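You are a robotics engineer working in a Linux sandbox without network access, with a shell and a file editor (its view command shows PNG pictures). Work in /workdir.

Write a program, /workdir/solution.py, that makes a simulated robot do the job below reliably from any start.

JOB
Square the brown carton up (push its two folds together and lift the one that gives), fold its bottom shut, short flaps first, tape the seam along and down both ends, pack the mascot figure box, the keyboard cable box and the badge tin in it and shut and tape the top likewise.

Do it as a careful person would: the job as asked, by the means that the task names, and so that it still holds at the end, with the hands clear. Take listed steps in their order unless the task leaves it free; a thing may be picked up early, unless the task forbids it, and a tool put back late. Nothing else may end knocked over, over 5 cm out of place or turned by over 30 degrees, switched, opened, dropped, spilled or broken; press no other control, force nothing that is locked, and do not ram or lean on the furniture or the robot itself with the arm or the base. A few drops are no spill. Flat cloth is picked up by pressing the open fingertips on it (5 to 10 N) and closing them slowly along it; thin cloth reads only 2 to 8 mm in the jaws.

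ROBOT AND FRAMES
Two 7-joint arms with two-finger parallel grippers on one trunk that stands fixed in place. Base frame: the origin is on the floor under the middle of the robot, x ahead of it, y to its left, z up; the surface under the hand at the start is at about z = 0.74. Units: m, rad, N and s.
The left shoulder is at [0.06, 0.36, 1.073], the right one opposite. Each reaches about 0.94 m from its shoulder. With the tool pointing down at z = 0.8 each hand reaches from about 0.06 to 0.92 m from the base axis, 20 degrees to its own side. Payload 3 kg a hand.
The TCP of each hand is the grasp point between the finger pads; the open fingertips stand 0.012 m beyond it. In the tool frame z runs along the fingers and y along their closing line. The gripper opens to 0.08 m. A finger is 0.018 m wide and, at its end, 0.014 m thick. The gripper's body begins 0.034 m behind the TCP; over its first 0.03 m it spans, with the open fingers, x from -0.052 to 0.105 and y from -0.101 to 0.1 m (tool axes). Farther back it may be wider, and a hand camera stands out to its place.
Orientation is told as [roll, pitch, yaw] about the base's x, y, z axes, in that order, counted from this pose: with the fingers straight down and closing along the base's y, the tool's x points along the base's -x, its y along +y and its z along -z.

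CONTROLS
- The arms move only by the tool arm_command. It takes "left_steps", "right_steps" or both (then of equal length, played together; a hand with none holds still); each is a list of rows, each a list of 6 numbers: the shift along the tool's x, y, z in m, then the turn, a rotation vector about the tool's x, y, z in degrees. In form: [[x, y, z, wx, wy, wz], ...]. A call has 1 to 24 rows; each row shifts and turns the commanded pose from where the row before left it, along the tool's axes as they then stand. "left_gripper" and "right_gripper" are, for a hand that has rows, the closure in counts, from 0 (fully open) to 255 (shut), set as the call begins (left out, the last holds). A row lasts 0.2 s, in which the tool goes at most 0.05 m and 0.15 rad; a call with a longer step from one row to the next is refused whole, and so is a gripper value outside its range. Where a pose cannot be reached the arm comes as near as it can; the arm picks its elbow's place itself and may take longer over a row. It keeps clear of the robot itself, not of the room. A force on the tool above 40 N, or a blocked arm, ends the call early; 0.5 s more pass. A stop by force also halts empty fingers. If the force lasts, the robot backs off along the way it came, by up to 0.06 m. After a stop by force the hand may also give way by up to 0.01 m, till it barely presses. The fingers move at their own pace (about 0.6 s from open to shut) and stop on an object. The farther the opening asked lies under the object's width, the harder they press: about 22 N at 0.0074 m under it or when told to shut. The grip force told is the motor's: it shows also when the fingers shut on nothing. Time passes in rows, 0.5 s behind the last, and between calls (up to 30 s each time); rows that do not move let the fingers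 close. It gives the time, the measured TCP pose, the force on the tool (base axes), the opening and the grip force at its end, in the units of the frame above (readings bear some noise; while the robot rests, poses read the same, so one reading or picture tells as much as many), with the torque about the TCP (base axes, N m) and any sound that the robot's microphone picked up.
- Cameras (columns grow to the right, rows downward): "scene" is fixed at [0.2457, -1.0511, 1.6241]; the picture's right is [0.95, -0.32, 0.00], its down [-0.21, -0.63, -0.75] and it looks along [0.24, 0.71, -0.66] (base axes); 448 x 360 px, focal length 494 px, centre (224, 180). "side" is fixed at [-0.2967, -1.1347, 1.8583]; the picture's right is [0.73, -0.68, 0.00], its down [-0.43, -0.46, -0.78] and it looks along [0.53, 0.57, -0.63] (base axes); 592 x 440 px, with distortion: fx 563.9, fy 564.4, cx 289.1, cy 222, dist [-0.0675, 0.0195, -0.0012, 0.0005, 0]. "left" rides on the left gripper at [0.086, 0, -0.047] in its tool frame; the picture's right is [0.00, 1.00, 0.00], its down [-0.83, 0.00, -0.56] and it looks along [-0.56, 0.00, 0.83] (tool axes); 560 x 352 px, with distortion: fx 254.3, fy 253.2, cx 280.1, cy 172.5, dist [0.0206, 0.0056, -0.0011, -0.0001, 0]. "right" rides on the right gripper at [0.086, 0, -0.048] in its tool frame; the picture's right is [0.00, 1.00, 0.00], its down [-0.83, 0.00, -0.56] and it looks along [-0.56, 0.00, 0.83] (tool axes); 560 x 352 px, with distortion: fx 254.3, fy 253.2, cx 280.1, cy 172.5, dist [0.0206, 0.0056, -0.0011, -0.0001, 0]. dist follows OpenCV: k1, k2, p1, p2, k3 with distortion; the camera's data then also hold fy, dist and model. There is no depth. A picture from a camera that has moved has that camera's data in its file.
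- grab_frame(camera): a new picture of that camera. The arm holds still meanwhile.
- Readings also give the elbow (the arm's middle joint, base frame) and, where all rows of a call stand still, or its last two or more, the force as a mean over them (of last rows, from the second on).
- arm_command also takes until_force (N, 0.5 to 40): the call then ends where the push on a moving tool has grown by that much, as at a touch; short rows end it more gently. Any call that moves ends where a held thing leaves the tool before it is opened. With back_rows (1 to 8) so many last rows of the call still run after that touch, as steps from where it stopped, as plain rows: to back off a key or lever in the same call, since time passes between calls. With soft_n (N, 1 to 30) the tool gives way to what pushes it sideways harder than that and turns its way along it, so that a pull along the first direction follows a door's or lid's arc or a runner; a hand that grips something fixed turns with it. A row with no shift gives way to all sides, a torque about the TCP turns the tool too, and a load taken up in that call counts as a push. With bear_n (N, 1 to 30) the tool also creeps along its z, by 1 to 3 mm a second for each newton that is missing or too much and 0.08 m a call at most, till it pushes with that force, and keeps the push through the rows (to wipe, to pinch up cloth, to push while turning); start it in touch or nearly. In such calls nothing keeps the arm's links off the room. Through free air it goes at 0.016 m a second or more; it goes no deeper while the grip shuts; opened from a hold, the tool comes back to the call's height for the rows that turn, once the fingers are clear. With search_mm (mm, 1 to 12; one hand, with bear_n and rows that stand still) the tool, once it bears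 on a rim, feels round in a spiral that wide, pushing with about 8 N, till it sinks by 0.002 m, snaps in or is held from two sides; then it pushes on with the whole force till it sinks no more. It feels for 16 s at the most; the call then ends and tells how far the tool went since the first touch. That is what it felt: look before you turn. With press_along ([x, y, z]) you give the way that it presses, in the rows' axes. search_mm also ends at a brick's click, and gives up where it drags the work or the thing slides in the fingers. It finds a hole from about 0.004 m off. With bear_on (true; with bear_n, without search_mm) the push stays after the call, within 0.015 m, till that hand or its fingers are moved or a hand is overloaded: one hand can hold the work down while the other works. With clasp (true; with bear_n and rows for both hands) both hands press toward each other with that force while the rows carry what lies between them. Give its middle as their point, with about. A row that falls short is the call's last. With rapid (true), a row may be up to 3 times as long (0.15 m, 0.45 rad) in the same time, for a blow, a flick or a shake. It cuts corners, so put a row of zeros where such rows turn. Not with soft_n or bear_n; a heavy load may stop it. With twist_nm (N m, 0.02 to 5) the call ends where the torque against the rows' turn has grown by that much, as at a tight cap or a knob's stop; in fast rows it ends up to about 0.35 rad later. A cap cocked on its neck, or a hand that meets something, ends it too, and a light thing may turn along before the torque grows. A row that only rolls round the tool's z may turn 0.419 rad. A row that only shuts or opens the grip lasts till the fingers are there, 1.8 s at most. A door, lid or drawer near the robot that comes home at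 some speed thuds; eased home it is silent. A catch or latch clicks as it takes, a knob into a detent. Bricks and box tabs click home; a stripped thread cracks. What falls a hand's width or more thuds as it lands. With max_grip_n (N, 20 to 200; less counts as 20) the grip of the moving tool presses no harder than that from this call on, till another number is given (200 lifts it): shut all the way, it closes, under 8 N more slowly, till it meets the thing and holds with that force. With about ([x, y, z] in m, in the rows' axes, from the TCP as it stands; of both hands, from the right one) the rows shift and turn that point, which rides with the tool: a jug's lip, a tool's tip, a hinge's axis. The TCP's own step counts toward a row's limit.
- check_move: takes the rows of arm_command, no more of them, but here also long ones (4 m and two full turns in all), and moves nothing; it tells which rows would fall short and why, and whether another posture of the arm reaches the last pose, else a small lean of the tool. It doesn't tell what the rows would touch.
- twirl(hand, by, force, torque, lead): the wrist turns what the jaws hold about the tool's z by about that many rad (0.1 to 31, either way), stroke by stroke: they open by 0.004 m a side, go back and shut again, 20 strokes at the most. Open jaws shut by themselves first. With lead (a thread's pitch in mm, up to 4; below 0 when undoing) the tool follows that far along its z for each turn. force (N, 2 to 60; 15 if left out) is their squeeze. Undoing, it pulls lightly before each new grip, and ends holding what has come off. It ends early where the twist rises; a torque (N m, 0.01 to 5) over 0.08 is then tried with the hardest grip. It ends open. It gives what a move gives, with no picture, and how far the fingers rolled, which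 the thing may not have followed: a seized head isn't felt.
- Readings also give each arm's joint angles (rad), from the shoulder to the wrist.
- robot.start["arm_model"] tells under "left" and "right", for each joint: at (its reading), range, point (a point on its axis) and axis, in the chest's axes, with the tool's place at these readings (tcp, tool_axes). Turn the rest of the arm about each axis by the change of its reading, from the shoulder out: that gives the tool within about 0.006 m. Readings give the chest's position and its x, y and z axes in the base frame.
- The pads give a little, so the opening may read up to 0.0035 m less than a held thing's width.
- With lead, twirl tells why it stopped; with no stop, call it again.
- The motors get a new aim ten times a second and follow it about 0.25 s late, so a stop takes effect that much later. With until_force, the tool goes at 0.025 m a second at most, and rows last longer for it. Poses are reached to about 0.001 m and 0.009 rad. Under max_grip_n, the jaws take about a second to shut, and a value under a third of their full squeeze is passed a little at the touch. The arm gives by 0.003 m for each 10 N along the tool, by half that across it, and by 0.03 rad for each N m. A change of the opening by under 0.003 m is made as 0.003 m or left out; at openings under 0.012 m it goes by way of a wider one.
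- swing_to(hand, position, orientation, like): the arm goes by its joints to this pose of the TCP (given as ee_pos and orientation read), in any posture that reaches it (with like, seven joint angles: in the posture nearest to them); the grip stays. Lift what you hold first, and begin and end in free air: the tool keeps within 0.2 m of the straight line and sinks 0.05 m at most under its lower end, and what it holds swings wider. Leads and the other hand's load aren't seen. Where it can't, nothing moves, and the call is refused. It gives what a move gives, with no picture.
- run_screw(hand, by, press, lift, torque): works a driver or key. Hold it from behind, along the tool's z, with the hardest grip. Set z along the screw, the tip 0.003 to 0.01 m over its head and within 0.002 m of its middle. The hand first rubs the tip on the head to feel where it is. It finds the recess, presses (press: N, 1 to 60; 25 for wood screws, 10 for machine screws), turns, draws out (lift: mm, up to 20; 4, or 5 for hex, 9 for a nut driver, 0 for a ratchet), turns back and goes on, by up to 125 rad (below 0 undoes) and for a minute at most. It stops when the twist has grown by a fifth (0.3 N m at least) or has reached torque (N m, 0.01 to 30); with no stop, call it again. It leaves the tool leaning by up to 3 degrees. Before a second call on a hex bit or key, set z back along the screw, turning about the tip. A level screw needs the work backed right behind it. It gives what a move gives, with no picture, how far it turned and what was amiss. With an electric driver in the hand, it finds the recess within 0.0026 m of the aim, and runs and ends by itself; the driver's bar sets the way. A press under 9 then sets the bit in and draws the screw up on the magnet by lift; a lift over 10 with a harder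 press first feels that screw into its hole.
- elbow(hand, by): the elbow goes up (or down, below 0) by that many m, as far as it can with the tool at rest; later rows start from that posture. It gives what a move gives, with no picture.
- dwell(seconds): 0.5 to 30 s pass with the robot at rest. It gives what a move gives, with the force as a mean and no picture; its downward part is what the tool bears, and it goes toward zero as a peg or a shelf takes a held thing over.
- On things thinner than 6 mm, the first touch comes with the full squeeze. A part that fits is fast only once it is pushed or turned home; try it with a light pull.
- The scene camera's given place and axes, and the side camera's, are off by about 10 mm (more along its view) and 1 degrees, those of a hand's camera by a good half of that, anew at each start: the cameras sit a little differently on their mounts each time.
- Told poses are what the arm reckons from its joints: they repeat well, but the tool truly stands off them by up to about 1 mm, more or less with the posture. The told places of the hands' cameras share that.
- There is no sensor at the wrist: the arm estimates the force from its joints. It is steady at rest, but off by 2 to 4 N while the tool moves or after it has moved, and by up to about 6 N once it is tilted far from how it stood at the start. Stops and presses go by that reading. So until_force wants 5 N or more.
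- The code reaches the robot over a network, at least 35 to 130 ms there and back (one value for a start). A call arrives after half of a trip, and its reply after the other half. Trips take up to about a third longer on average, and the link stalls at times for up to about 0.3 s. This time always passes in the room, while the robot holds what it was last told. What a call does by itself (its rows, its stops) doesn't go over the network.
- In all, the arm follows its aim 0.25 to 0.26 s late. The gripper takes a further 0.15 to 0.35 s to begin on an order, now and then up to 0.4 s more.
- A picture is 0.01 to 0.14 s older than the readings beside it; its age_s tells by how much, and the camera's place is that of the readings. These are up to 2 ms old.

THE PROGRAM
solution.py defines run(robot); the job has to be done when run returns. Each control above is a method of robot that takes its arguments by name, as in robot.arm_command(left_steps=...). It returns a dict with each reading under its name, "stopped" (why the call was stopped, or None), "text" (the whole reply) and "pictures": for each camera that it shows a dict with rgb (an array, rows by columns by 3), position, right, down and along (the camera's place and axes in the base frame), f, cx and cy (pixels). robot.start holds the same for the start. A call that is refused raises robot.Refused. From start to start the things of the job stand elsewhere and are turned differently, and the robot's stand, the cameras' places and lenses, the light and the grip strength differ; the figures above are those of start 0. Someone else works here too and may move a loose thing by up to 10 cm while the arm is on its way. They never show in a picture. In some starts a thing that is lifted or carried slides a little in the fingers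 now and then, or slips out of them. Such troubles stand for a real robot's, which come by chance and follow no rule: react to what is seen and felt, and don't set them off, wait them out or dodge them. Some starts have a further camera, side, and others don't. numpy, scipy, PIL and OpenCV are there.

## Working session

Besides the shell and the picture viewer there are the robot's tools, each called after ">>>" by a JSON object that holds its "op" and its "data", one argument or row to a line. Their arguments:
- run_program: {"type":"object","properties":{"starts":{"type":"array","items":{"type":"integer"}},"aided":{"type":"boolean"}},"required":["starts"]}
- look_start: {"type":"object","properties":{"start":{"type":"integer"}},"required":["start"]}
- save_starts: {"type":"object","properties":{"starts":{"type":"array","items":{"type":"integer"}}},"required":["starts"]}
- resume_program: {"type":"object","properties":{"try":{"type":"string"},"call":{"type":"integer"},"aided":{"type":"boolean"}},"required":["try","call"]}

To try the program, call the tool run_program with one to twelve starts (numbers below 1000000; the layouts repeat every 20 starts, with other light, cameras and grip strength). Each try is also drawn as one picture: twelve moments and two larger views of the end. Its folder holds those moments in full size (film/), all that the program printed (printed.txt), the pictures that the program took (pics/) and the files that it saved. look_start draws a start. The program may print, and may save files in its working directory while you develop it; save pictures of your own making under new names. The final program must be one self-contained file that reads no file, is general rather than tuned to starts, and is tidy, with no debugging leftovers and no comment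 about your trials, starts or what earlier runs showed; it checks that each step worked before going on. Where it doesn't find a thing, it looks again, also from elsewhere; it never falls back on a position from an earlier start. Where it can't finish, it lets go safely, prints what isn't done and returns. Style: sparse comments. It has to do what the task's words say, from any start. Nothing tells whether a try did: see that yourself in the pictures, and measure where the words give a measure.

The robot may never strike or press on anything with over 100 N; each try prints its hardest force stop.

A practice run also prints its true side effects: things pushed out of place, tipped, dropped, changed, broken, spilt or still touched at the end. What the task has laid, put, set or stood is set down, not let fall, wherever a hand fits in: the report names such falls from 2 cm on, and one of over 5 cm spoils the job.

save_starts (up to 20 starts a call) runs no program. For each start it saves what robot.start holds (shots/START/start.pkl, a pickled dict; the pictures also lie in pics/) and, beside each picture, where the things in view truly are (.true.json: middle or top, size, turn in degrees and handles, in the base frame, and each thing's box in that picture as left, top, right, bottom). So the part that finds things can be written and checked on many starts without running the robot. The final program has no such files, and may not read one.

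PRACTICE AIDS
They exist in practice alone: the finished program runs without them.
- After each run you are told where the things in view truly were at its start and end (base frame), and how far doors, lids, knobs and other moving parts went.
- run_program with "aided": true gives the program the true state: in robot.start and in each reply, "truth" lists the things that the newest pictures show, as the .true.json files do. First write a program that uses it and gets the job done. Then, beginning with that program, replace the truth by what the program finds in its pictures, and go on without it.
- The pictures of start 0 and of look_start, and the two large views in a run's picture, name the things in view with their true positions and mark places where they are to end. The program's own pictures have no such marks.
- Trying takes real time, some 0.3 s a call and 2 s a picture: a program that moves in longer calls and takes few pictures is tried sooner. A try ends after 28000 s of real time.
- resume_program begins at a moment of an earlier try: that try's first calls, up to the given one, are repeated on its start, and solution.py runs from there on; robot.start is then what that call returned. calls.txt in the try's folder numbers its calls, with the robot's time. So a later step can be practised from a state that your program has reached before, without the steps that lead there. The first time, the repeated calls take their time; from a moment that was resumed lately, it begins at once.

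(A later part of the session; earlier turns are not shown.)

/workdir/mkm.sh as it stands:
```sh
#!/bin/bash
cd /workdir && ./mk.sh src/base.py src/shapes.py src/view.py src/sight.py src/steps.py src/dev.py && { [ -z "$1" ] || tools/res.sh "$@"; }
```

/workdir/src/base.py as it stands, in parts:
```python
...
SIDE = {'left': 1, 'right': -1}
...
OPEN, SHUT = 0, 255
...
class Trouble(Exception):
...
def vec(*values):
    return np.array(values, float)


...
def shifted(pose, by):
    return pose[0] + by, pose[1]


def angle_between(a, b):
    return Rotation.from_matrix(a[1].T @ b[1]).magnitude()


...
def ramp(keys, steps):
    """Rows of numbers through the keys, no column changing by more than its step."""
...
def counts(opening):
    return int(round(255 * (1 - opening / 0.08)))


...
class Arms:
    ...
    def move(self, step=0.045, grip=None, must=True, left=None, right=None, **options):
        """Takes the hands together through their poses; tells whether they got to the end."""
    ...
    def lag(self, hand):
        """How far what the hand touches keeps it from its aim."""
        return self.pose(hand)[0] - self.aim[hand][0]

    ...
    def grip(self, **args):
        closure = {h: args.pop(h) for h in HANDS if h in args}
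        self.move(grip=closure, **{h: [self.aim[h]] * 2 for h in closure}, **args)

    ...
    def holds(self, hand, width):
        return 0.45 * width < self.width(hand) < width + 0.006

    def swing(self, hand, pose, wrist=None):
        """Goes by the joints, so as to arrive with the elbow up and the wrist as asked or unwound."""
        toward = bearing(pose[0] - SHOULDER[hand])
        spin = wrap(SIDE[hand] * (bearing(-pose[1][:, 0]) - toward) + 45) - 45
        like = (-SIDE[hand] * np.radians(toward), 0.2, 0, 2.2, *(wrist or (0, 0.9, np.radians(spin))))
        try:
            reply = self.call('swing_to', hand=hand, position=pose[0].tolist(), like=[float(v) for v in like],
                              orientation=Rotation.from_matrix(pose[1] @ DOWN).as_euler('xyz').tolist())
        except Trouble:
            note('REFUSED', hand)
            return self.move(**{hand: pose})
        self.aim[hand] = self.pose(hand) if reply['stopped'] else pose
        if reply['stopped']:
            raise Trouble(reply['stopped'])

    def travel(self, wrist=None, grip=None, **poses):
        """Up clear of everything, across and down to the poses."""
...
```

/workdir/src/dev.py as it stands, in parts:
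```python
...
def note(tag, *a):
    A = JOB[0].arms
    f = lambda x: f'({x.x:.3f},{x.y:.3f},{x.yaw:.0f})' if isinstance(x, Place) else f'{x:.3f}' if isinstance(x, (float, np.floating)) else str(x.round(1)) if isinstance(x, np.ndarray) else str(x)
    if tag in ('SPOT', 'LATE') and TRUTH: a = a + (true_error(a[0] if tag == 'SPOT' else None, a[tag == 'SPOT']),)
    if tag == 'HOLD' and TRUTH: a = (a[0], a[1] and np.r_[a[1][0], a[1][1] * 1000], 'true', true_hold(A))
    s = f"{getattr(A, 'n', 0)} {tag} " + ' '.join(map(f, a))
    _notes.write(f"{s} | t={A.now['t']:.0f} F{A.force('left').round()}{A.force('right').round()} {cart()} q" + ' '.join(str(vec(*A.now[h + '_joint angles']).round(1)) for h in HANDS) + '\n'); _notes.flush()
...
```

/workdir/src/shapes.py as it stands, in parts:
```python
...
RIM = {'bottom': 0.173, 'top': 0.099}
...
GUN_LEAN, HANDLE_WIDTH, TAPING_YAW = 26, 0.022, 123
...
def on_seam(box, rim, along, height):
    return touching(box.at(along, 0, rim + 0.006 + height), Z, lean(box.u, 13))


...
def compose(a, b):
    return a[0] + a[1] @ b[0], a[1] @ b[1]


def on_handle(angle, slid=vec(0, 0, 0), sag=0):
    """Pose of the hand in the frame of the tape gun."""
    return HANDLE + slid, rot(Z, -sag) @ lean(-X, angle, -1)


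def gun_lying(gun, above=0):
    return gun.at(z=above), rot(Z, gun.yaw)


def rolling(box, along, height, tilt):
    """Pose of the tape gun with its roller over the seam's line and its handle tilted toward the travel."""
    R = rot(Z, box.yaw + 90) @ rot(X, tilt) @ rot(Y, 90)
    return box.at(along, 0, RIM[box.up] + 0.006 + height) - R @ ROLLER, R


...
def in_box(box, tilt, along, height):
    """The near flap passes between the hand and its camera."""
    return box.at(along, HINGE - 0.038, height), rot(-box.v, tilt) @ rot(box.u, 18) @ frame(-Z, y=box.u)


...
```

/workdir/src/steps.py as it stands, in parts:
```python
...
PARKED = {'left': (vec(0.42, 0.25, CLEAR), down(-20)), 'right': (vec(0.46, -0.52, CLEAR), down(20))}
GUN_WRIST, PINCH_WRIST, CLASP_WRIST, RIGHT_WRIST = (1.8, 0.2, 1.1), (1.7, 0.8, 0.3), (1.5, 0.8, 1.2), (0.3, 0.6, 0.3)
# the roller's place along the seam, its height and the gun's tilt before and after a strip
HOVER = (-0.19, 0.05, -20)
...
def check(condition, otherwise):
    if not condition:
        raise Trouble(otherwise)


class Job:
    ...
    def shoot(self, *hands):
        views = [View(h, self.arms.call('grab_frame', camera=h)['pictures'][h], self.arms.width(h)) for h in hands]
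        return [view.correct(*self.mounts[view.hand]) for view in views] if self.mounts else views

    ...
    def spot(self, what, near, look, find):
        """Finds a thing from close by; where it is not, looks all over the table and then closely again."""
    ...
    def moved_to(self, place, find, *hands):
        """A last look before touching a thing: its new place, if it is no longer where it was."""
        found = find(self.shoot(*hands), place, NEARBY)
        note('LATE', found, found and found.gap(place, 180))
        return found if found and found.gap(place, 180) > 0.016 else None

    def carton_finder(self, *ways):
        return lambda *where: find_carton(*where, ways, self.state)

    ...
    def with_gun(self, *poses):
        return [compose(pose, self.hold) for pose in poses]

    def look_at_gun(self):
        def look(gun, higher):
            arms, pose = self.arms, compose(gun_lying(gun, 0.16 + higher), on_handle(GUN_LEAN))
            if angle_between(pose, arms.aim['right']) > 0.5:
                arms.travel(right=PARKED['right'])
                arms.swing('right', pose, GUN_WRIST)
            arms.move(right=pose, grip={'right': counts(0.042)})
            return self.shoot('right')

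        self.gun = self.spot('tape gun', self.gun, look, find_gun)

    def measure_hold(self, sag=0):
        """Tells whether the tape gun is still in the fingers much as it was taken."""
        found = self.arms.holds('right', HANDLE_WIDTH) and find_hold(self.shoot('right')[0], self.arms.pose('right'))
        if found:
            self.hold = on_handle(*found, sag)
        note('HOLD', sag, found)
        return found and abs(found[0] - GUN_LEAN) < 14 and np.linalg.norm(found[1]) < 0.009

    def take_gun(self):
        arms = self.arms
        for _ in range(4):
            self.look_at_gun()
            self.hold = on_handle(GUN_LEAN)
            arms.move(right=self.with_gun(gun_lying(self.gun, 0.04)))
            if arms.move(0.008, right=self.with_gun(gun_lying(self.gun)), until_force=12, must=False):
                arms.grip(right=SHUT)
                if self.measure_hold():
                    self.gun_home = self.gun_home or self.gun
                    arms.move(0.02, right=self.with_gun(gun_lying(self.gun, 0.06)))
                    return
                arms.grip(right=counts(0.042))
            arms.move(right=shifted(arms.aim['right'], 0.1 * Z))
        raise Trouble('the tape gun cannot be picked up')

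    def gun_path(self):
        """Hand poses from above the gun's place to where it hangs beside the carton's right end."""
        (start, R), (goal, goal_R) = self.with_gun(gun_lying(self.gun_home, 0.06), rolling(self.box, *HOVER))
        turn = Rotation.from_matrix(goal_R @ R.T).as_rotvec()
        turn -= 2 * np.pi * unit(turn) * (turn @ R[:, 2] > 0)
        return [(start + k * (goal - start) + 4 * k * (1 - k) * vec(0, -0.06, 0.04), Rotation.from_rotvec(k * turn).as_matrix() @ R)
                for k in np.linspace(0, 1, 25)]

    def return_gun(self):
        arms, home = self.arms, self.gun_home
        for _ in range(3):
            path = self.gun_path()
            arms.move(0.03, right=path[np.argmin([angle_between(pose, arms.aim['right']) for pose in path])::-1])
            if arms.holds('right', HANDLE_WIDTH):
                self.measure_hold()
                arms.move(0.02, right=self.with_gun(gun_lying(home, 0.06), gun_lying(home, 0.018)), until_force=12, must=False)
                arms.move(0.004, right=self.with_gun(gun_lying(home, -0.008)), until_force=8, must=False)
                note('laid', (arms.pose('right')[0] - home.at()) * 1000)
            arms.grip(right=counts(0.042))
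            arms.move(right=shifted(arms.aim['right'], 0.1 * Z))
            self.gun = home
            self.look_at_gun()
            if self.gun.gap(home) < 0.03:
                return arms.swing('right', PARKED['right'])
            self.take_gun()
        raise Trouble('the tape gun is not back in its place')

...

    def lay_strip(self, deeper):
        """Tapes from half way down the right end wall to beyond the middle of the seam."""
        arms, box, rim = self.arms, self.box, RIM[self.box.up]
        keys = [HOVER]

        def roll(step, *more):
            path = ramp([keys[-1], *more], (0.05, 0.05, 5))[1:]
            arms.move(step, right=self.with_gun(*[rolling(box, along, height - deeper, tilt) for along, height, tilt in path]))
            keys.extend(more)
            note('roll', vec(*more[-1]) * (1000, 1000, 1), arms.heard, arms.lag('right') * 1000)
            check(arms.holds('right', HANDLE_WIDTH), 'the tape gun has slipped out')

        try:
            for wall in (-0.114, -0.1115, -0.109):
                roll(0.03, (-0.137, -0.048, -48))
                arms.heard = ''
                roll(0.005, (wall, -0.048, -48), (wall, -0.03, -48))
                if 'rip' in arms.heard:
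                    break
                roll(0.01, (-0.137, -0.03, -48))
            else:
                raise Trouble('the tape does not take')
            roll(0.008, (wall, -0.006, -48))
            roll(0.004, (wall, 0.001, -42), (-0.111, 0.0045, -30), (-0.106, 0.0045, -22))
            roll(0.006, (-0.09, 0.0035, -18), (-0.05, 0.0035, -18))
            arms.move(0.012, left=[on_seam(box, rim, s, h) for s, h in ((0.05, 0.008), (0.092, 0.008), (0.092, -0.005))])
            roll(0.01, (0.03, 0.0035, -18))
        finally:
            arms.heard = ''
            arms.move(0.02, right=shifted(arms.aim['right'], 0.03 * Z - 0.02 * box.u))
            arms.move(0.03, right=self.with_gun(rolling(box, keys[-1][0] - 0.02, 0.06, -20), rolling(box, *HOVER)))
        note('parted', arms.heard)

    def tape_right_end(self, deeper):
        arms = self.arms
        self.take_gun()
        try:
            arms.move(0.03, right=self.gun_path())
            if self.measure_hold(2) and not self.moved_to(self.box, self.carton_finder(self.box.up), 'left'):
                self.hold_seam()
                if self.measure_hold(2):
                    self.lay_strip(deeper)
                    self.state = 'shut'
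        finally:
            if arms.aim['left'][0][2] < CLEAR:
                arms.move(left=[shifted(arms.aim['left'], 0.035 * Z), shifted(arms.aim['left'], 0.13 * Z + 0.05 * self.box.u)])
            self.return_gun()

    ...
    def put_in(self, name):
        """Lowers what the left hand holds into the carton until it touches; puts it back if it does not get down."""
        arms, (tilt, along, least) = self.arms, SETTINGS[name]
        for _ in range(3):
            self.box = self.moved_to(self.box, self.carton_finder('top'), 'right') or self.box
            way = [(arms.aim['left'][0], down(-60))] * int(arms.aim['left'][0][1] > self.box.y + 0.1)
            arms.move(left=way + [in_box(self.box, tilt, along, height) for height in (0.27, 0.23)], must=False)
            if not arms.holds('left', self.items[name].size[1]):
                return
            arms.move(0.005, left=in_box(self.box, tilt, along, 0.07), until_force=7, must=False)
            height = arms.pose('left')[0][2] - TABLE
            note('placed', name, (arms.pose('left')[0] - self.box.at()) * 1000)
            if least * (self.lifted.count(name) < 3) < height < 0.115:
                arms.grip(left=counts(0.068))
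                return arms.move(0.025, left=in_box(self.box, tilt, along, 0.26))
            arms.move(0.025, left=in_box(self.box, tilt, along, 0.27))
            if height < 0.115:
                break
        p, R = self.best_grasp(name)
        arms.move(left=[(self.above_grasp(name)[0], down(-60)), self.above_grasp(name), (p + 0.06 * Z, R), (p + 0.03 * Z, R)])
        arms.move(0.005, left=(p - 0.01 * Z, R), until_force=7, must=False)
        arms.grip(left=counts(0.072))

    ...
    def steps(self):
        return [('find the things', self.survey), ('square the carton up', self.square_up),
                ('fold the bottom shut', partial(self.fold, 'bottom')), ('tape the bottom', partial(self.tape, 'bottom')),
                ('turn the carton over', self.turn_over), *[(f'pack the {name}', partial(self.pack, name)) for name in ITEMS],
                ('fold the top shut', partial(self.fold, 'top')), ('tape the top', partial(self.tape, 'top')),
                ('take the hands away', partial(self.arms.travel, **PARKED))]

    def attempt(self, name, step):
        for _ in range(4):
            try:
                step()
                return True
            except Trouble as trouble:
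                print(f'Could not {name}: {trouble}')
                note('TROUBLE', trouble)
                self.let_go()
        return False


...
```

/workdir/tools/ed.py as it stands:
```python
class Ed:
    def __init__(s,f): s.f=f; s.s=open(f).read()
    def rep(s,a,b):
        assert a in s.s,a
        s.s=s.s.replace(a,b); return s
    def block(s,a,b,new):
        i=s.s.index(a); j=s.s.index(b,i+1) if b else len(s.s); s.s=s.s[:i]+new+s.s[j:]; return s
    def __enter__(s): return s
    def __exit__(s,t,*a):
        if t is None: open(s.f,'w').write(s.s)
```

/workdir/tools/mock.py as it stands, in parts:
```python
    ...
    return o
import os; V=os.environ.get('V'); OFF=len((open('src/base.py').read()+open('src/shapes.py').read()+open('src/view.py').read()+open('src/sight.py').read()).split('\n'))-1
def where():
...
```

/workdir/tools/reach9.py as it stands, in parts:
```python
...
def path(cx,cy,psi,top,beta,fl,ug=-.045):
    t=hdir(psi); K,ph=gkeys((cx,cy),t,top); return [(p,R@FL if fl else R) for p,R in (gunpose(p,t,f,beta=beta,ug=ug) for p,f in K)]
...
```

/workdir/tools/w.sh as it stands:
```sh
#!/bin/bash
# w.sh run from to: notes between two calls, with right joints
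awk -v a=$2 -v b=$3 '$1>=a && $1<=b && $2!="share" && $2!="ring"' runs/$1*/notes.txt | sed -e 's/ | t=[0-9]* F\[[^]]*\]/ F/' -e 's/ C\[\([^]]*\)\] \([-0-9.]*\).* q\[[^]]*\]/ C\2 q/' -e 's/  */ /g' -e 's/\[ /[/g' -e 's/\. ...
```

```bash
cd /workdir && cat src/view.py
```

```text
# ---------------------------------------------------------------- pictures

# ranges of log(red / green) and log(blue / green), counted from the table top's
COLOURS = {'brown': ((0.035, 0.62), (-1.2, 0.05)), 'red': ((0.36, 3), (-0.12, 0.6)), 'purple': ((-0.2, 0.4), (0.5, 3)),
           'teal': ((-3, -0.4), (0, 1)), 'plain': ((-0.3, -0.07), (0.12, 0.48)), 'orange': ((0.16, 0.7), (-1.5, -0.16))}


class View:
    """An undistorted picture from a hand's camera."""

    def __init__(self, hand, picture, opening=0.08):
        self.hand = hand
        self.focal, self.centre = vec(picture['f'], picture.get('fy', picture['f'])), vec(picture['cx'], picture['cy'])
        lens = np.array([[self.focal[0], 0, self.centre[0]], [0, self.focal[1], self.centre[1]], [0, 0, 1]])
        self.size = picture['rgb'].shape[1::-1]
        maps = cv2.initUndistortRectifyMap(lens, vec(*picture.get('dist', (0, 0, 0, 0))), None, lens, self.size, cv2.CV_32FC1)
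        self.rgb = cv2.remap(np.ascontiguousarray(picture['rgb']), *maps, cv2.INTER_CUBIC, borderMode=cv2.BORDER_REPLICATE)
        self.smooth = cv2.GaussianBlur(self.rgb.astype(np.float32), (0, 0), 0.8)
        logs = np.log(cv2.GaussianBlur(self.smooth, (0, 0), 0.8) + 4)
        self.tint = logs[..., ::2] - logs[..., 1:2]
        axes = np.column_stack([picture[k] for k in ('right', 'down', 'along')])
        self.told = self.eye, self.axes = vec(*picture['position']), Rotation.from_matrix(axes).as_matrix()
        rays = self.rays(np.stack(np.meshgrid(*map(np.arange, self.size)), -1))
        free = (rays[..., 1] < 0.29) | (np.abs(rays[..., 0]) < 5.1 * opening - 0.12)
        self.free = np.pad(free[4:-4, 4:-4], 4).astype(np.float32)

    def rays(self, pixels):
        return np.concatenate([(pixels - self.centre) / self.focal, np.ones_like(pixels[..., :1])], -1)

    def mounted(self, error):
        return self.told[0] + self.told[1] @ error[3:], self.told[1] @ Rotation.from_rotvec(error[:3]).as_matrix()

    def correct(self, error, table_tint):
        self.eye, self.axes = self.mounted(error)
        self.tint -= table_tint
        return self

    def project(self, points):
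        q = (points - self.eye) @ self.axes
        return q[..., :2] / np.maximum(q[..., 2:], 1e-3) * self.focal + self.centre

    def sees(self, points, faces=()):
        """Which points are in the picture, clear of the fingers and not behind one of the faces."""
        seen = sample(self.free, self.project(points)) > 0.99
        for corner, a, b in faces:
            normal, sight = np.cross(a, b), points - self.eye
            k = (corner - self.eye) @ normal / (sight @ normal + 1e-12)
            on = (self.eye + k[:, None] * sight - corner) @ np.linalg.pinv([a, b])
            seen &= ~((k < 0.985) & (np.abs(on - 0.5) < 0.5).all(1))
        return seen

    def mask(self, colour):
        low, high = np.transpose(COLOURS[colour])
        return ((self.tint > low) & (self.tint < high)).all(-1).astype(np.float32)

    def likeness(self, colour):
        """Highest on the borders of what has the colour, and lower within it."""
        mask = cv2.GaussianBlur(self.mask(colour), (0, 0), 2.2)
        return (0.4 * mask + 4.4 * np.hypot(*np.gradient(mask))) * self.free

    def edges_near(self, points, tangents, reach):
        """For each point of a line: the picture's normal, the best edge along it, and whether there is one."""
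        pixels = self.project(points)
        along = self.project(points + 0.002 * tangents) - pixels
        along /= np.linalg.norm(along, axis=1, keepdims=True) + 1e-9
        normal, steps = along[:, ::-1] * (-1, 1), np.arange(-reach - 2, reach + 3)
        strip = pixels[:, None] + steps[:, None] * normal[:, None]
        profile = np.mean([sample(self.smooth, strip + k * along[:, None]) for k in (-3, -1.5, 0, 1.5, 3)], 0)
        slope = (profile[:, 2:] - profile[:, :-2]) / (profile[:, 2:] + profile[:, :-2] + 30)
        strength = np.hypot(slope.mean(-1), 5 * slope.std(-1))
        before, here, after = strength[:, :-2], strength[:, 1:-1], strength[:, 2:]
        peak = (here >= before) & (here > after) & (here > 0.02)
        offsets = steps[2:-2] + (after - before) / np.maximum(4 * here - 2 * before - 2 * after, 1e-6)
        best = np.argmax(peak * np.sqrt(np.minimum(here, 0.12)) * np.exp(-0.7 * (steps[2:-2] / reach) ** 2), 1)
        rows = np.arange(len(points))
        return normal, pixels + offsets[rows, best, None] * normal, peak[rows, best]


def sample(image, pixels):
    flat = np.clip(pixels, -9, 9999).astype(np.float32).reshape(len(pixels), -1, 2)
    return cv2.remap(image, flat, None, cv2.INTER_LINEAR).reshape(pixels.shape[:-1] + image.shape[2:])


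def mount_errors(views):
    """How each hand's camera truly sits, from the features that the views share."""
    sift, found = cv2.SIFT_create(2000, contrastThreshold=0.012, enable_precise_upscale=True), []
    for view in views:
        grey = cv2.cvtColor(view.rgb, cv2.COLOR_RGB2GRAY)
        keys, marks = sift.detectAndCompute(cv2.convertScaleAbs(grey, alpha=130 / np.median(grey)), view.free.astype(np.uint8))
        found.append((view.rays(cv2.KeyPoint_convert(keys)), marks))
    pairs = [(i, j, found[i][0][a.queryIdx], found[j][0][a.trainIdx]) for i in range(len(views)) for j in range(i)
             for a, b in cv2.BFMatcher().knnMatch(found[i][1], found[j][1], k=2) if a.distance < 0.75 * b.distance]
    i, j, first, second = map(np.array, zip(*pairs))

    def misses(x):
        eyes, axes = map(np.array, zip(*[v.mounted(x.reshape(2, 6)[HANDS.index(v.hand)]) for v in views]))
        a, b, base = np.einsum('nij,nj->ni', axes[i], first), np.einsum('nij,nj->ni', axes[j], second), eyes[i] - eyes[j]
        na, nb = np.cross(base, a), np.cross(base, b)
        return views[0].focal[0] * (na * b).sum(1) / np.sqrt((na * na + nb * nb).sum(1))

    x = np.zeros(12)
    for scale in (4, 1.5, 0.5):
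        x = least_squares(lambda x: np.r_[misses(x), x / 0.03], x, loss='cauchy', f_scale=scale, x_scale=0.01).x
    return dict(zip(HANDS, x.reshape(2, 6)))


def table_tint(views):
    points = lattice((0.42, -0.65, TABLE), (0.8, 0.45, TABLE), 0.01)
    tints = np.vstack([sample(view.tint, view.project(points))[view.sees(points)] for view in views])
    crowd = (np.abs(tints[::50, None] - tints[::5]) < 0.025).all(2).sum(1)
    return np.median(tints[(np.abs(tints - tints[::50][np.argmax(crowd)]) < 0.035).all(1)], 0)


# ---------------------------------------------------------------- wire models: lines, and faces that may hide them

def loop(corners):
    return list(zip(corners, [*corners[1:], corners[0]]))


def circle(centre, radius):
    return loop([centre + radius * 1.003 * heading(a) for a in range(0, 360, 10)])


def block(size, base=0, middle=vec(0, 0, 0)):
    foot = [middle + vec(su * size[0] / 2, sv * size[1] / 2, base) for su, sv in ((1, 1), (-1, 1), (-1, -1), (1, -1))]
    up = size[2] * Z
    return (loop(foot) + loop([p + up for p in foot]) + [(p, p + up) for p in foot],
            [(p, q - p, up) for p, q in loop(foot)] + [(foot[0] + up, foot[1] - foot[0], foot[3] - foot[0])])


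def flat_model():
    quarter = np.array([(0.181, 0, 0), (0.181, 0.05, 0), (0.1775, 0.051, 0), (0.1775, 0.1262, 0), (0, 0.1262, 0)]) + 0.008 * Z
    return [(quarter[k] * (u, v, 1), quarter[k + 1] * (u, v, 1)) for k in (0, 2, 3) for u in (1, -1) for v in (1, -1)], []


def gun_model():
    top = vec(*ROLL[:2], 0.054)
    return circle(top, 0.037) + circle(top, 0.0535) + block((0.128, 0.02, 0.003), 0.039, vec(-0.0885, -0.016, 0))[0][4:8], []


def item_model(name, size, base):
    return (circle((base + size[2]) * Z, size[0] / 2), []) if 'tin' in name else block(size, base)


def leaflet_model():
    up = rot(X, -20) @ Z * 0.16
    left, right = vec(-0.21, 0, 0.001), vec(0.21, 0, 0.001)
    return [(left, right), (left, left + up), (right, right + up)], []


def carton_model(rim, skew, *angles):
    """Four lines for each flap (the short ones first), then the walls' lines."""
    lines, faces = [], []
    for side, angle in zip((X, -X, Y, -Y), angles):
        long = abs(side[1])
        hinge = side * (HINGE if long else END - BOARD / 2) + (rim + 0.004 * long) * Z
        half, out = np.cross(Z, side) * (END - 0.002 if long else HALF_WIDE - 0.002), FLAP * (cos(angle) * Z - sin(angle) * side)
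        lines += loop([hinge - half, hinge + half, hinge + out + half, hinge + out - half])
        faces.append((hinge - half, 2 * half, out))
    walls = block((2 * END - 0.002, 2 * FACE - 0.002, rim + 0.003), 0.001)
    shear = np.array([X, heading(90 + skew), Z])
    return np.array(lines + walls[0][:4] + walls[0][8:]) @ shear, np.array(faces + walls[1][:4]) @ shear


def tipped_model():
    """The open carton lying on a long wall, its shut end at the origin and its flaps along v."""
    lines, faces = (part @ rot(X, -90).T for part in carton_model(RIM['top'], 0, 0, 0, 0, 0))
    faces[:, 0] += FACE * Z
    return lines[showing((0, 0, 0, 0))] + FACE * Z, faces


def showing(angles):
    """Numbers of the carton model's lines that show as edges."""
    shut = min(angles[2:]) > 78
    return [4 * k + line for k, angle in enumerate(angles) for line in range(4)
            if not (line == 0 and angle < 25 or shut and (k < 2 or line == 2))] + list(range(16, 24))


def placed(model, x, y, yaw):
    lines, faces = (np.reshape(part, (-1, n, 3)) @ rot(Z, yaw).T for part, n in zip(model, (2, 3)))
    faces[:, 0] += (x, y, TABLE)
    return lines + (x, y, TABLE), faces


def stations(lines, spacing):
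    """Evenly spaced stations on the lines: the line of each and how far along it."""
    ends = np.r_[0, np.cumsum(np.linalg.norm(lines[:, 1] - lines[:, 0], axis=1))]
    at = np.interp(np.arange(spacing / 2, ends[-1], spacing), ends, np.arange(len(ends)))
    return at.astype(int), at[:, None] % 1


def points_on(lines, index, part):
    return lines[index, 0] * (1 - part) + lines[index, 1] * part


def sweep(views, colour, model, near, span, yaws, step=0.005):
    """The few places within span of near at which the model's level lines best match the colour's borders."""
    lines = np.array(model[0])
    lines = lines[np.abs(lines[:, 0, 2] - lines[:, 1, 2]) < 0.9 * np.linalg.norm(lines[:, 0] - lines[:, 1], axis=1)]
    points = points_on(lines, *stations(lines, np.ptp(lines) / 14))
    levels = np.round(points[:, 2] / 0.008).astype(int)
    margin, n = int(np.linalg.norm(points[:, :2], axis=1).max() / step) + 2, 2 * int(span / step) + 1
    axis = (np.arange(n + 2 * margin) - margin - n // 2) * step
    grid = near.at() + axis[:, None, None] * X + axis[:, None] * Y
    images = [np.dstack([view.likeness(colour), view.free]) for view in views]
    maps = {k: sum(sample(image, view.project(grid + points[levels == k, 2].mean() * Z)) for view, image in zip(views, images))
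            for k in set(levels)}
    found = []
    for yaw in yaws:
        cells = np.round((points @ rot(Z, yaw).T)[:, :2] / step).astype(int) + margin
        total = sum(maps[k][i:i + n, j:j + n] for k, (i, j) in zip(levels, cells))
        score = total[..., 0] / (total[..., 1] + 0.15 * len(points) * len(views))
        i, j = np.unravel_index(np.argmax(score), score.shape)
        found.append((score[i, j], Place(*grid[margin + i, margin + j, :2], yaw)))
    best = []
    for score, place in sorted(found, key=lambda f: -f[0]):
        if score > 0.85 * max(s for s, _ in found) and all(place.gap(other) > 0.025 for other in best):
            best.append(place)
    return best[:3]


def support(views, lines, faces, spacing=0.008):
    """How many of the stations in view lie on an edge of the pictures, and how many are in view."""
    index, part = stations(lines, spacing)
    points, tangents, counted = points_on(lines, index, part), directions(lines)[index], np.zeros(2)
    for view in views:
        seen = view.sees(points, faces)
        if seen.any():
            _, edges, found = view.edges_near(points[seen], tangents[seen], 2)
            counted += (found * np.exp(-((edges - view.project(points[seen])) ** 2).sum(1) / 8)).sum(), seen.sum()
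    return counted


def directions(lines):
    spans = lines[:, 1] - lines[:, 0]
    return spans / np.linalg.norm(spans, axis=1, keepdims=True)


def fit(views, build, start, doubt, reaches=(7, 4, 2, 2)):
    """Moves the model that build makes of its numbers onto the pictures' edges; gives the numbers and the share that matches."""
    x = start = vec(*start)
    index, part = stations(build(*x)[0], 0.008)
    for reach in reaches:
        lines, faces = build(*x)
        points, tangents, matches = points_on(lines, index, part), directions(lines)[index], []
        for view in views:
            seen = np.flatnonzero(view.sees(points, faces))
            if len(seen):
                normals, edges, found = view.edges_near(points[seen], tangents[seen], reach)
                matches.append((view, seen[found], normals[found], edges[found]))

        def misses(x):
            points = points_on(build(*x)[0], index, part)
            off = np.concatenate([[]] + [((view.project(points[k]) - edges) * normals).sum(1) for view, k, normals, edges in matches])
            return np.r_[(x - start) / doubt, 0.5 * off / (1 + (off / (0.6 + 0.25 * reach)) ** 2) ** 0.35]

        x = least_squares(misses, x, x_scale=doubt, max_nfev=8).x
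    hits, seen = support(views, *build(*x))
    return x, hits / (seen + 5)
```

```bash
cd /workdir && cat src/sight.py
```

```text
# ---------------------------------------------------------------- finding things

# angles of the short and of the long flaps from upright
STATES = {'open': (0, 0), 'shorts': (61, 0), 'ajar': (86, 44), 'shut': (90, 90)}
MIDDLE, WHOLE_TABLE, NEARBY = Place(0.55, -0.12, 0), 0.55, 0.13
MATCH = 0.6


def locate(views, colour, model, near, span, yaws):
    """The best place for a rigid model, with the share of it that matches there."""
    seeds = sweep(views, colour, model, near, span, yaws) + [near] * (span <= NEARBY)
    fits = [fit(views, lambda *x: placed(model, *x), seed.spot[0], (0.02, 0.02, 10)) for seed in seeds]
    x, share = max(fits, key=lambda f: f[1], default=(near.spot[0], 0))
    note('share', colour, share)
    return Place(*x, share=share)


def if_sure(place, least=MATCH):
    return place if place.share > least else None


def brightness(views, points):
    seen = np.array([view.sees(points) for view in views])
    values = np.array([sample(view.smooth, view.project(points)).sum(1) for view in views])
    return (values * seen).sum(0) / np.maximum(seen.sum(0), 1e-6)


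def find_table_edge(views):
    xs = np.arange(0.21, 0.5, 0.005)
    light = vec(*[np.median(brightness(views, lattice((x, -0.5, TABLE), (x, 0.3, TABLE), 0.01))) for x in xs])
    return xs[np.argmax(light[4:] - light[:-4])] + 0.025


def find_leaflet(views):
    return if_sure(locate(views, 'plain', leaflet_model(), MIDDLE.moved(0.2), 0.35, range(-130, -49, 4)))


def find_tray(views):
    return if_sure(locate(views, 'plain', block(TRAY), MIDDLE.moved(0, 0.25), 0.35, range(0, 180, 5)))


def find_flat(views, near, span):
    """The heading of the flat carton runs from the fold that is nearer to the slits in its upper layer."""
    def slits(yaw):
        flat = Place(found.x, found.y, yaw)
        return min(brightness(views, np.array([flat.at(u, v, 0.01) for v in (-0.11, -0.09, -0.07, 0.07, 0.09, 0.11)])).mean()
                   for u in np.arange(-0.038, -0.021, 0.002))

    found = locate(views, 'brown', flat_model(), near, span, range(0, 180, 4))
    yaw = min((wrap(found.yaw + k + 90) - 90 for k in (0, 180)), key=slits)
    return if_sure(Place(found.x, found.y, yaw, share=found.share, up='flat'), 0.5)


def find_gun(views, near, span):
    return if_sure(locate(views, 'red', gun_model(), near, span, range(-180, 180, 4)))


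def find_hold(view, hand):
    """Lean of the hand on the tape gun's handle and how far it has slid there, from the dark ring round the hub."""
    hub, radii = vec(*ROLL[:2], 0.054), np.arange(0.02, 0.054, 0.0002)
    p, R = on_handle(GUN_LEAN + 2)
    points = hub + radii[:, None, None] * np.array([heading(a) for a in range(0, 360, 4)])
    pixels = view.project(hand[0] + (points - p) @ R @ hand[1].T)
    light = cv2.blur(sample(view.smooth, pixels).sum(-1), (1, 5)) + 10
    dark = light[10:-10] / np.minimum(light[:-20], light[20:])
    spokes = np.flatnonzero(dark.min(0) < 0.75)
    rays = view.rays(pixels[10 + dark.argmin(0)[spokes], spokes]) @ view.axes.T

    def misses(x):
        p, R = on_handle(x[0], x[1:])
        eye, sights = p + R @ hand[1].T @ (view.eye - hand[0]), rays @ hand[1] @ R.T
        off = (np.linalg.norm(eye + sights * (hub[2] - eye[2]) / sights[:, 2:] - hub, axis=1) - 0.037) / 0.0005
        return np.r_[(x - (GUN_LEAN + 2, 0, 0, 0)) / (8, 0.01, 0.005, 0.001), off / (1 + off ** 2) ** 0.35]

    best = least_squares(misses, vec(GUN_LEAN + 2, 0, 0, 0), x_scale=(1, 0.001, 0.001, 0.001))
    note('ring', best.x * (1, 1e3, 1e3, 1e3), (np.abs(best.fun[4:]) < 0.8).sum(), len(spokes))
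    return (best.x[0], best.x[1:] * (1, 0, 1)) if (np.abs(best.fun[4:]) < 0.8).sum() > 30 else None


def find_item(views, near, span, name, tray):
    """The place has the size as the thing lies and the height of its foot."""
    a, b, c = ITEMS[name]
    for size in [(a, b, c)] if 'tin' in name else [(a, b, c), (a, c, b)]:
        base, place = TRAY[2], near
        for width in (span, 0.02):
            place = locate(views, ITEM_COLOURS[name], item_model(name, size, base), place, width,
                           [0] if 'tin' in name else range(0, 180, 6))
            base = TRAY[2] * (not tray or distance(place.at(z=0.003), [solid(tray, TRAY)]) < 0.005)
        if if_sure(place):
            return Place(place.x, place.y, place.yaw * ('tin' not in name), size=size, base=base)
    return None


def shows_inside(colour, views, box):
    """Whether something of the colour is seen through the carton's mouth."""
    mouth = lattice((-0.1, -0.07, RIM['top']), (0.1, 0.07, RIM['top']), 0.003) @ rot(Z, box.yaw).T + box.at()
    area = max((sample(view.mask(colour), view.project(mouth)) * view.sees(mouth)).sum() for view in views) * 0.003 ** 2
    note('inside', colour, area * 1e6)
    return area > 0.0002


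def flap_angle(views, x, rim, k):
    """Tries one flap at all angles."""
    def score(angle):
        lines, faces = placed(carton_model(rim, *x[3:4 + k], angle, *x[5 + k:]), *x[:3])
        hits, seen = support(views, lines[4 * k + 1:4 * k + 4:1 + (angle > 78 and k > 1)], faces)
        facing = max(abs(unit(np.cross(*faces[k, 1:])) @ unit(view.eye - faces[k, 0])) for view in views)
        return (hits + 4) / (seen + 16) * min(1, 0.7 + 3 * facing) - 0.002 * abs(angle - x[4 + k])

    return max(range(-6, 93, 3), key=score)


def fit_box(views, rim, x, *reaches):
    shown = showing(x[4:])

    def build(x, y, yaw, *shape):
        lines, faces = placed(carton_model(rim, *shape), x, y, yaw)
        return lines[shown], faces

    return fit(views, build, x, (0.02, 0.02, 10, 4 if x[4] < 25 else 0.3, 2, 2, 2, 2), *reaches)


def find_standing(views, near, span, end, state):
    """The place has the angles of the flaps: the short ones at +u and -u, then the long ones at +v and -v."""
    rim, fits = RIM[end], [(np.zeros(8), 0)]
    for name in sorted(STATES, key=lambda name: name != state):
        angles = np.repeat(STATES[name], 2)
        model = carton_model(rim, 0, *angles)[0][showing(angles)], []
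        for seed in sweep(views, 'brown', model, near, span, range(0, 180, 4))[:2]:
            fits.append(fit_box(views, rim, (*seed.spot[0], 0, *angles)))
            x = fits[-1][0].copy()
            for k in (2, 3, 0, 1):
                x[4 + k] = flap_angle(views, x, rim, k) if k > 1 or max(x[6:]) < 25 else 88
            fits.append(fit_box(views, rim, (*x[:3], x[3] * (x[4] < 25), *x[4:]), (4, 2, 2)))
        x, share = max(fits, key=lambda f: f[1])
        if share > MATCH + 0.1:
            break
    note('share', end, share, x[3:])
    return if_sure(Place(*x[:3], share=share, up=end, flaps=x[4:]))


def find_carton(views, near, span, ways, state):
    """Each way that it may rest is 'flat', 'side', or the end that is up."""
    best = None
    for up in ways:
        if up == 'flat':
            found = find_flat(views, near, span)
        elif up == 'side':
            found = if_sure(locate(views, 'brown', tipped_model(), near, span + 0.05, range(40, 141, 4)))
        else:
            found = find_standing(views, near, span, up, state)
        if found and (not best or found.share > best.share):
            best = Place(found.x, found.y, found.yaw, share=found.share, up=up, flaps=getattr(found, 'flaps', None))
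        if best and best.share > MATCH + 0.1:
            break
    return best


def shows_tape(views, box):
    """Whether tape runs from down the carton's right end wall to beyond the middle of the seam."""
    top = RIM[box.up] + 0.007
    faces = placed(block((2 * END, 2 * FACE, top)), *box.spot[0])[1]

    def share(path):
        points = np.array([box.at(u, v, z) for u, z in path for v in (-0.008, 0.008)])
        return np.max([view.sees(points, faces) * sample(view.mask('orange'), view.project(points)) for view in views], 0).mean()

    seam, wall = share([(u, top) for u in np.arange(-0.102, 0.01, 0.002)]), share([(-END, top - z) for z in np.arange(0.01, 0.045, 0.002)])
    note('tape', seam, wall)
    return seam > 0.94 and wall > 0.8
```

```bash
cd /workdir && grep -E "placed|picked|STOP|HEARD|TROUBLE|inside|drag|SPOT (key|badge|mascot)|====" runs/074_start20/notes.txt | sed -e 's/ | t=.*//' -e 's/  */ /g' | cut -c1-150 | sed -n '8,70p'; python3 - <<'P'
import json
last={}
for l in open('/workdir/runs/074_start20/truth.jsonl'):
    d=json.loads(l)
    for t in d['things'] or []:
        if t['name'] in('mascot figure box','keyboard cable box','badge tin') and d['k']>330:
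            s=(t['centre'],t.get('yaw'),t.get('tilt'))
            if last.get(t['name'])!=s: print(d['k'],t['name'][:6],*s); last[t['name']]=s
P
```

```text
328 drag 0.006 (0.443,0.014,0) 0.010
334 picked mascot figure box 0.051
339 placed mascot figure box [-39.8 -10.6 98.6]
347 inside purple 5023.310
347 inside purple 5023.310
347 ==== keyb
355 SPOT keyboard cable box (0.459,0.100,170) err 2,0,0.1
355 drag 0.012 (0.459,0.096,0) 0.012
361 picked keyboard cable box 0.049
363 STOP stopped in row 19 (left hand): the held thing left the tool; the commanded pose is now the measured one []
363 HEARD thud
369 inside teal 0.000
374 inside teal 0.000
379 SPOT keyboard cable box (0.578,0.159,71) err 1,1,0.1
383 SPOT keyboard cable box (0.577,0.154,71) err -4,0,-0.3
383 drag 0.014 (0.574,0.150,0) 0.013
389 picked keyboard cable box 0.031
393 placed keyboard cable box [-37.3 19.2 103. ]
401 inside teal 3884.142
401 inside teal 3884.142
401 ==== badg
409 SPOT badge tin (0.477,0.195,-0) err -0,1,10.0
409 drag 0.012 (0.477,0.191,0) 0.012
415 picked badge tin 0.053
418 placed badge tin [-39.3 -3.1 143.8]
422 placed badge tin [-39.4 -3.6 143.6]
426 placed badge tin [-39.1 -3.1 143.5]
436 inside red 0.000
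441 inside red 0.000
446 SPOT badge tin (0.476,0.196,-0) err -1,1,7.0
446 drag 0.012 (0.476,0.192,0) 0.012
452 picked badge tin 0.053
455 placed badge tin [-39.3 -3.3 140.2]
459 placed badge tin [-39.2 -2.9 139.9]
463 placed badge tin [-39.5 -3.8 139.3]
473 inside red 0.000
478 inside red 0.000
483 SPOT badge tin (0.477,0.197,-0) err -0,2,6.0
483 drag 0.012 (0.477,0.193,0) 0.012
489 picked badge tin 0.053
492 placed badge tin [-38.7 -3. 142.9]
496 placed badge tin [-40.1 -4.4 140.8]
501 placed badge tin [-39.1 -3.5 88.4]
509 inside red 1846.784
509 inside red 1846.784
509 ==== foldT
570 ==== tapeT
709 ==== park
335 mascot [0.445, 0.006, 0.997] 174.0 0
335 keyboa [0.461, 0.1, 0.762] 170.0 0
335 badge  [0.477, 0.194, 0.761] 170.0 0
346 mascot [0.453, -0.244, 0.797] -9.0 38
362 keyboa [0.461, 0.099, 0.999] 170.0 1
368 keyboa [0.579, 0.158, 0.765] -109.0 90
390 keyboa [0.579, 0.158, 0.991] -109.0 90
400 mascot [0.452, -0.245, 0.767] 0.0 6
400 keyboa [0.444, -0.187, 0.803] 17.0 74
416 badge  [0.477, 0.195, 0.997] 170.0 0
420 badge  [0.429, -0.225, 0.997] -139.0 4
424 keyboa [0.444, -0.187, 0.803] 18.0 73
424 badge  [0.429, -0.225, 0.997] -137.0 4
435 keyboa [0.445, -0.188, 0.803] 18.0 72
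435 badge  [0.477, 0.195, 0.761] 173.0 0
453 badge  [0.477, 0.195, 0.997] 173.0 0
457 badge  [0.43, -0.225, 1.0] -135.0 6
461 keyboa [0.445, -0.188, 0.802] 19.0 71
461 badge  [0.429, -0.227, 1.0] -135.0 5
472 keyboa [0.445, -0.189, 0.802] 19.0 70
472 badge  [0.477, 0.195, 0.761] 174.0 0
490 badge  [0.477, 0.196, 0.997] 174.0 0
494 badge  [0.43, -0.225, 0.997] -135.0 4
498 keyboa [0.451, -0.182, 0.772] 5.0 90
498 badge  [0.43, -0.224, 0.998] -135.0 2
508 keyboa [0.45, -0.18, 0.772] 3.0 90
508 badge  [0.429, -0.223, 0.801] -135.0 6
526 mascot [0.469, -0.218, 0.767] 1.0 6
526 keyboa [0.467, -0.152, 0.772] 3.0 90
526 badge  [0.446, -0.196, 0.801] -135.0 6
540 mascot [0.471, -0.225, 0.767] 1.0 6
540 keyboa [0.469, -0.159, 0.772] 4.0 90
540 badge  [0.448, -0.203, 0.801] -134.0 6
569 mascot [0.47, -0.234, 0.767] 2.0 6
569 keyboa [0.468, -0.168, 0.772] 4.0 90
569 badge  [0.448, -0.212, 0.801] -134.0 6
586 mascot [0.504, -0.256, 0.767] 33.0 6
586 keyboa [0.468, -0.2, 0.772] 35.0 90
586 badge  [0.473, -0.249, 0.801] -103.0 6
607 keyboa [0.467, -0.2, 0.772] 35.0 90
607 badge  [0.473, -0.248, 0.801] -102.0 6
647 mascot [0.458, -0.187, 0.767] -57.0 6
647 keyboa [0.514, -0.15, 0.772] -54.0 90
647 badge  [0.466, -0.156, 0.801] 168.0 6
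661 mascot [0.502, -0.184, 0.767] -147.0 6
661 keyboa [0.539, -0.24, 0.772] -144.0 90
661 badge  [0.533, -0.192, 0.801] 78.0 6
696 badge  [0.533, -0.192, 0.801] 77.0 6
```

```bash
cd /workdir && python3 - <<'P'
import sys; sys.path.insert(0,'tools')
from ed import Ed
with Ed('src/base.py') as e:
    e.rep('''    def swing(self, hand, pose, wrist=None):
        """Goes by the joints, so as to arrive with the elbow up and the wrist as asked or unwound."""''','''    def swing(self, hand, pose, wrist=None, swivel=0):
        """Goes by the joints, so as to arrive with the elbow up and the wrist as asked or unwound."""''')
    e.rep("like = (-SIDE[hand] * np.radians(toward), 0.2, 0, 2.2,","like = (swivel - SIDE[hand] * np.radians(toward), 0.2, -swivel, 2.2,")
with Ed('src/steps.py') as e:
    e.rep("GUN_WRIST, PINCH_WRIST, CLASP_WRIST, RIGHT_WRIST = (1.8, 0.2, 1.1)","GUN_WRIST, PINCH_WRIST, CLASP_WRIST, RIGHT_WRIST = (2.1, 0.3, 0.9)")
    e.block("    def look_at_gun(self):","    def measure_hold(",'''    def look_at_gun(self, swivel=0.3):
        def look(gun, higher):
            arms, pose = self.arms, compose(gun_lying(gun, 0.14 + higher), on_handle(GUN_LEAN + 16))
            if angle_between(pose, arms.aim['right']) > 0.7:
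                arms.travel(right=PARKED['right'])
                arms.swing('right', pose, GUN_WRIST, swivel)
            arms.move(right=pose, grip={'right': OPEN})
            return self.shoot('right')

        self.gun = self.spot('tape gun', self.gun, look, find_gun)

''')
    e.block("    def take_gun(self):","    def gun_path(",'''    def take_gun(self):
        arms, swivel = self.arms, 0.3
        for _ in range(6):
            self.look_at_gun(swivel)
            self.hold = on_handle(GUN_LEAN)
            arms.move(right=self.with_gun(gun_lying(self.gun, 0.04)), grip={'right': counts(0.042)})
            note('wrist', vec(*arms.now['right_joint angles']))
            # with the wrist bent the other way, the arm cannot roll along the seam
            if arms.now['right_joint angles'][5] < -0.12:
                arms.travel(right=PARKED['right'])
                swivel += 0.3
                continue
            if arms.move(0.008, right=self.with_gun(gun_lying(self.gun)), until_force=12, must=False):
                arms.grip(right=SHUT)
                if self.measure_hold():
                    self.gun_home = self.gun_home or self.gun
                    if arms.move(0.02, right=self.with_gun(gun_lying(self.gun, 0.06)), must=False):
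                        return
                arms.grip(right=counts(0.042))
            arms.move(right=shifted(arms.aim['right'], 0.1 * Z))
        raise Trouble('the tape gun cannot be picked up')

''')
    e.block("    def lay_strip(self, deeper):","    def tape_right_end(",'''    def lay_strip(self, deeper):
        """Tapes from half way down the right end wall to beyond the middle of the seam."""
        arms, box, rim = self.arms, self.box, RIM[self.box.up]
        keys, seam = [HOVER], 0.0035 - deeper

        def roll(step, *more):
            arms.move(step, right=self.with_gun(*[rolling(box, *key) for key in ramp([keys[-1], *more], (0.05, 0.05, 5))[1:]]))
            keys.extend(more)
            note('roll', vec(*more[-1]) * (1000, 1000, 1), arms.heard, arms.lag('right') * 1000)
            check(arms.holds('right', HANDLE_WIDTH), 'the tape gun has slipped out')

        try:
            for wall in (-0.114, -0.1115, -0.109):
                roll(0.03, (-0.137, -0.048, -48))
                arms.heard = ''
                roll(0.005, (wall, -0.048, -48), (wall, -0.03, -48))
                if 'rip' in arms.heard:
                    break
                roll(0.01, (-0.137, -0.03, -48))
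            else:
                raise Trouble('the tape does not take')
            roll(0.008, (wall, -0.006, -48), (wall, 0.001, -42))
            for edge in (0.0055, 0.007, 0.0085, 0.01):
                roll(0.004, (-0.111, edge, -30), (-0.105, edge, -22))
                if arms.lag('right') @ box.u > -0.002:
                    break
                seam += 0.0007
            else:
                raise Trouble('the roller does not get over the edge')
            roll(0.004, (-0.098, seam, -19))
            roll(0.006, (-0.05, seam, -18))
            arms.move(0.012, left=[on_seam(box, rim, s, h) for s, h in ((0.05, 0.008), (0.092, 0.008), (0.092, -0.005))])
            roll(0.01, (0.03, seam, -18))
        finally:
            arms.heard = ''
            arms.move(0.02, right=shifted(arms.aim['right'], 0.03 * Z - 0.02 * box.u))
            arms.move(0.03, right=self.with_gun(rolling(box, keys[-1][0] - 0.02, 0.06, -20), rolling(box, *HOVER)))
        note('parted', arms.heard)

''')
    e.rep('''        for _ in range(3):
            self.box = self.moved_to(self.box, self.carton_finder('top'), 'right') or self.box''','''        for force in (7, 11, 15):
            self.box = self.moved_to(self.box, self.carton_finder('top'), 'right') or self.box''')
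    e.rep("arms.move(0.005, left=in_box(self.box, tilt, along, 0.07), until_force=7, must=False)","arms.move(0.005, left=in_box(self.box, tilt, along, 0.07), until_force=force, must=False)")
    e.rep('''    def attempt(self, name, step):
        for _ in range(4):''','''    def attempt(self, name, step):
        for _ in range(5):''')
P
cat tools/res.sh; tools/w.sh 074_start26 205 235 170; grep -n "====" runs/074_start26/notes.txt | cut -c1-30
```

```text
#!/bin/bash
# res.sh RUN STAGE [UNTIL]: appends the saved state to solution.py, prints the call to resume from
python3 - "$@" <<'P'
import sys,glob,pickle,base64
f=sorted(glob.glob(f'runs/{sys.argv[1]}*/state_{sys.argv[2]}.pkl'))[-1]; b=open(f,'rb').read()
open('solution.py','a').write(f"\nRESUME = {base64.b64encode(b)!r}\nUNTIL = {(sys.argv[3:] or [None])[0]!r}\n"); print(f.split('/')[1], 'call', pickle.loads(b)[1])
P
206 HOLD 2 [27.5 0.2 0 -0 ] true [26.8 2.2 0.2] F[0 0 -6] C123.0 q [0.4 -0 -0.6 2.2 1.5 0.8 -1.6]
207 LATE (0.520,-0.168,123) 0.002 err 3,2,-0.5 F[0 0 -6] C123.0 q [0.4 -0 -0.6 2.2 1.5 0.8 -1.6]
212 held [0 -0.3 7 ] F[2 -0 -5] C123.0 q [0.4 -0 -0.6 2.2 1.5 0.8 -1.6]
213 HOLD 2 [26.7 -0 0 -0 ] true [26.4 2.1 0.7] F[2 -0 -5] C123.0 q [0.4 -0 -0.6 2.2 1.5 0.8 -1.6]
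214 roll [-137 -48 -48] snap [0.1 0.3 0.1] F[0 -0 -4] C123.0 q [0.3 0.4 -0.7 2.1 1.8 1.4 -1.5]
215 roll [-114 -30 -48] R [0.6 -3.3 0.6] F[5 -6 -7] C123.0 q [0.3 0.3 -0.7 2.2 1.7 1.3 -1.5]
216 roll [-114 -6 -48] R [1 -3.2 -0.2] F[4 -6 -6] C123.0 q [0.3 0.3 -0.7 2.2 1.7 1.3 -1.5]
218 roll [-106 4.5 -22 ] R [1.5 -4.2 2.4] F[5 -7 -1] C123.0 q [0.5 -0.1 -0.6 2.4 1.6 0.7 -1.7]
219 roll [-50 3.5 -18 ] R [2.3 -3.5 0.3] F[7 -8 -5] C123.0 q [0.6 -0.2 -0.5 2.5 1.7 0.5 -1.9]
225 HOLD 0 [18.5 -5.1 -0 -0.2] true [17.4 -0.8 -5.2] F[-1 1 -4] C123.0 q [0.3 0.5 -0.6 2.3 1.6 0.4 1.4]
227 laid [-39.4 -22.2 35.6] F[0 -1 -3] C123.0 q [0.2 0.6 -0.5 2.2 1.5 0.4 1.5]
231 SPOT tape gun (0.616,-0.529,8) err 1,-1,0.4 F[0 1 0] C123.0 q [0.4 0.2 -0.8 2.4 1 0.4 1.8]
232 TROUBLE the tape gun has slipped out F[0 0 -2] C123.0 q [-0.4 -0.4 -0 2.4 -0 1.1 -0.7]
1:0 ==== survey | t=0 F[0. 0. 
13:18 ==== square | t=14 F[ 1.
27:41 ==== foldB | t=62 F[ 1. 
44:101 ==== tapeB | t=164 F[ 1
151:316 ==== flip | t=523 F[ 0
165:355 ==== masc | t=595 F[ 2
188:396 ==== keyb | t=657 F[ 1
207:422 ==== badg | t=698 F[ 1
226:448 ==== foldT | t=738 F[-
239:494 ==== tapeT | t=818 F[ 
```

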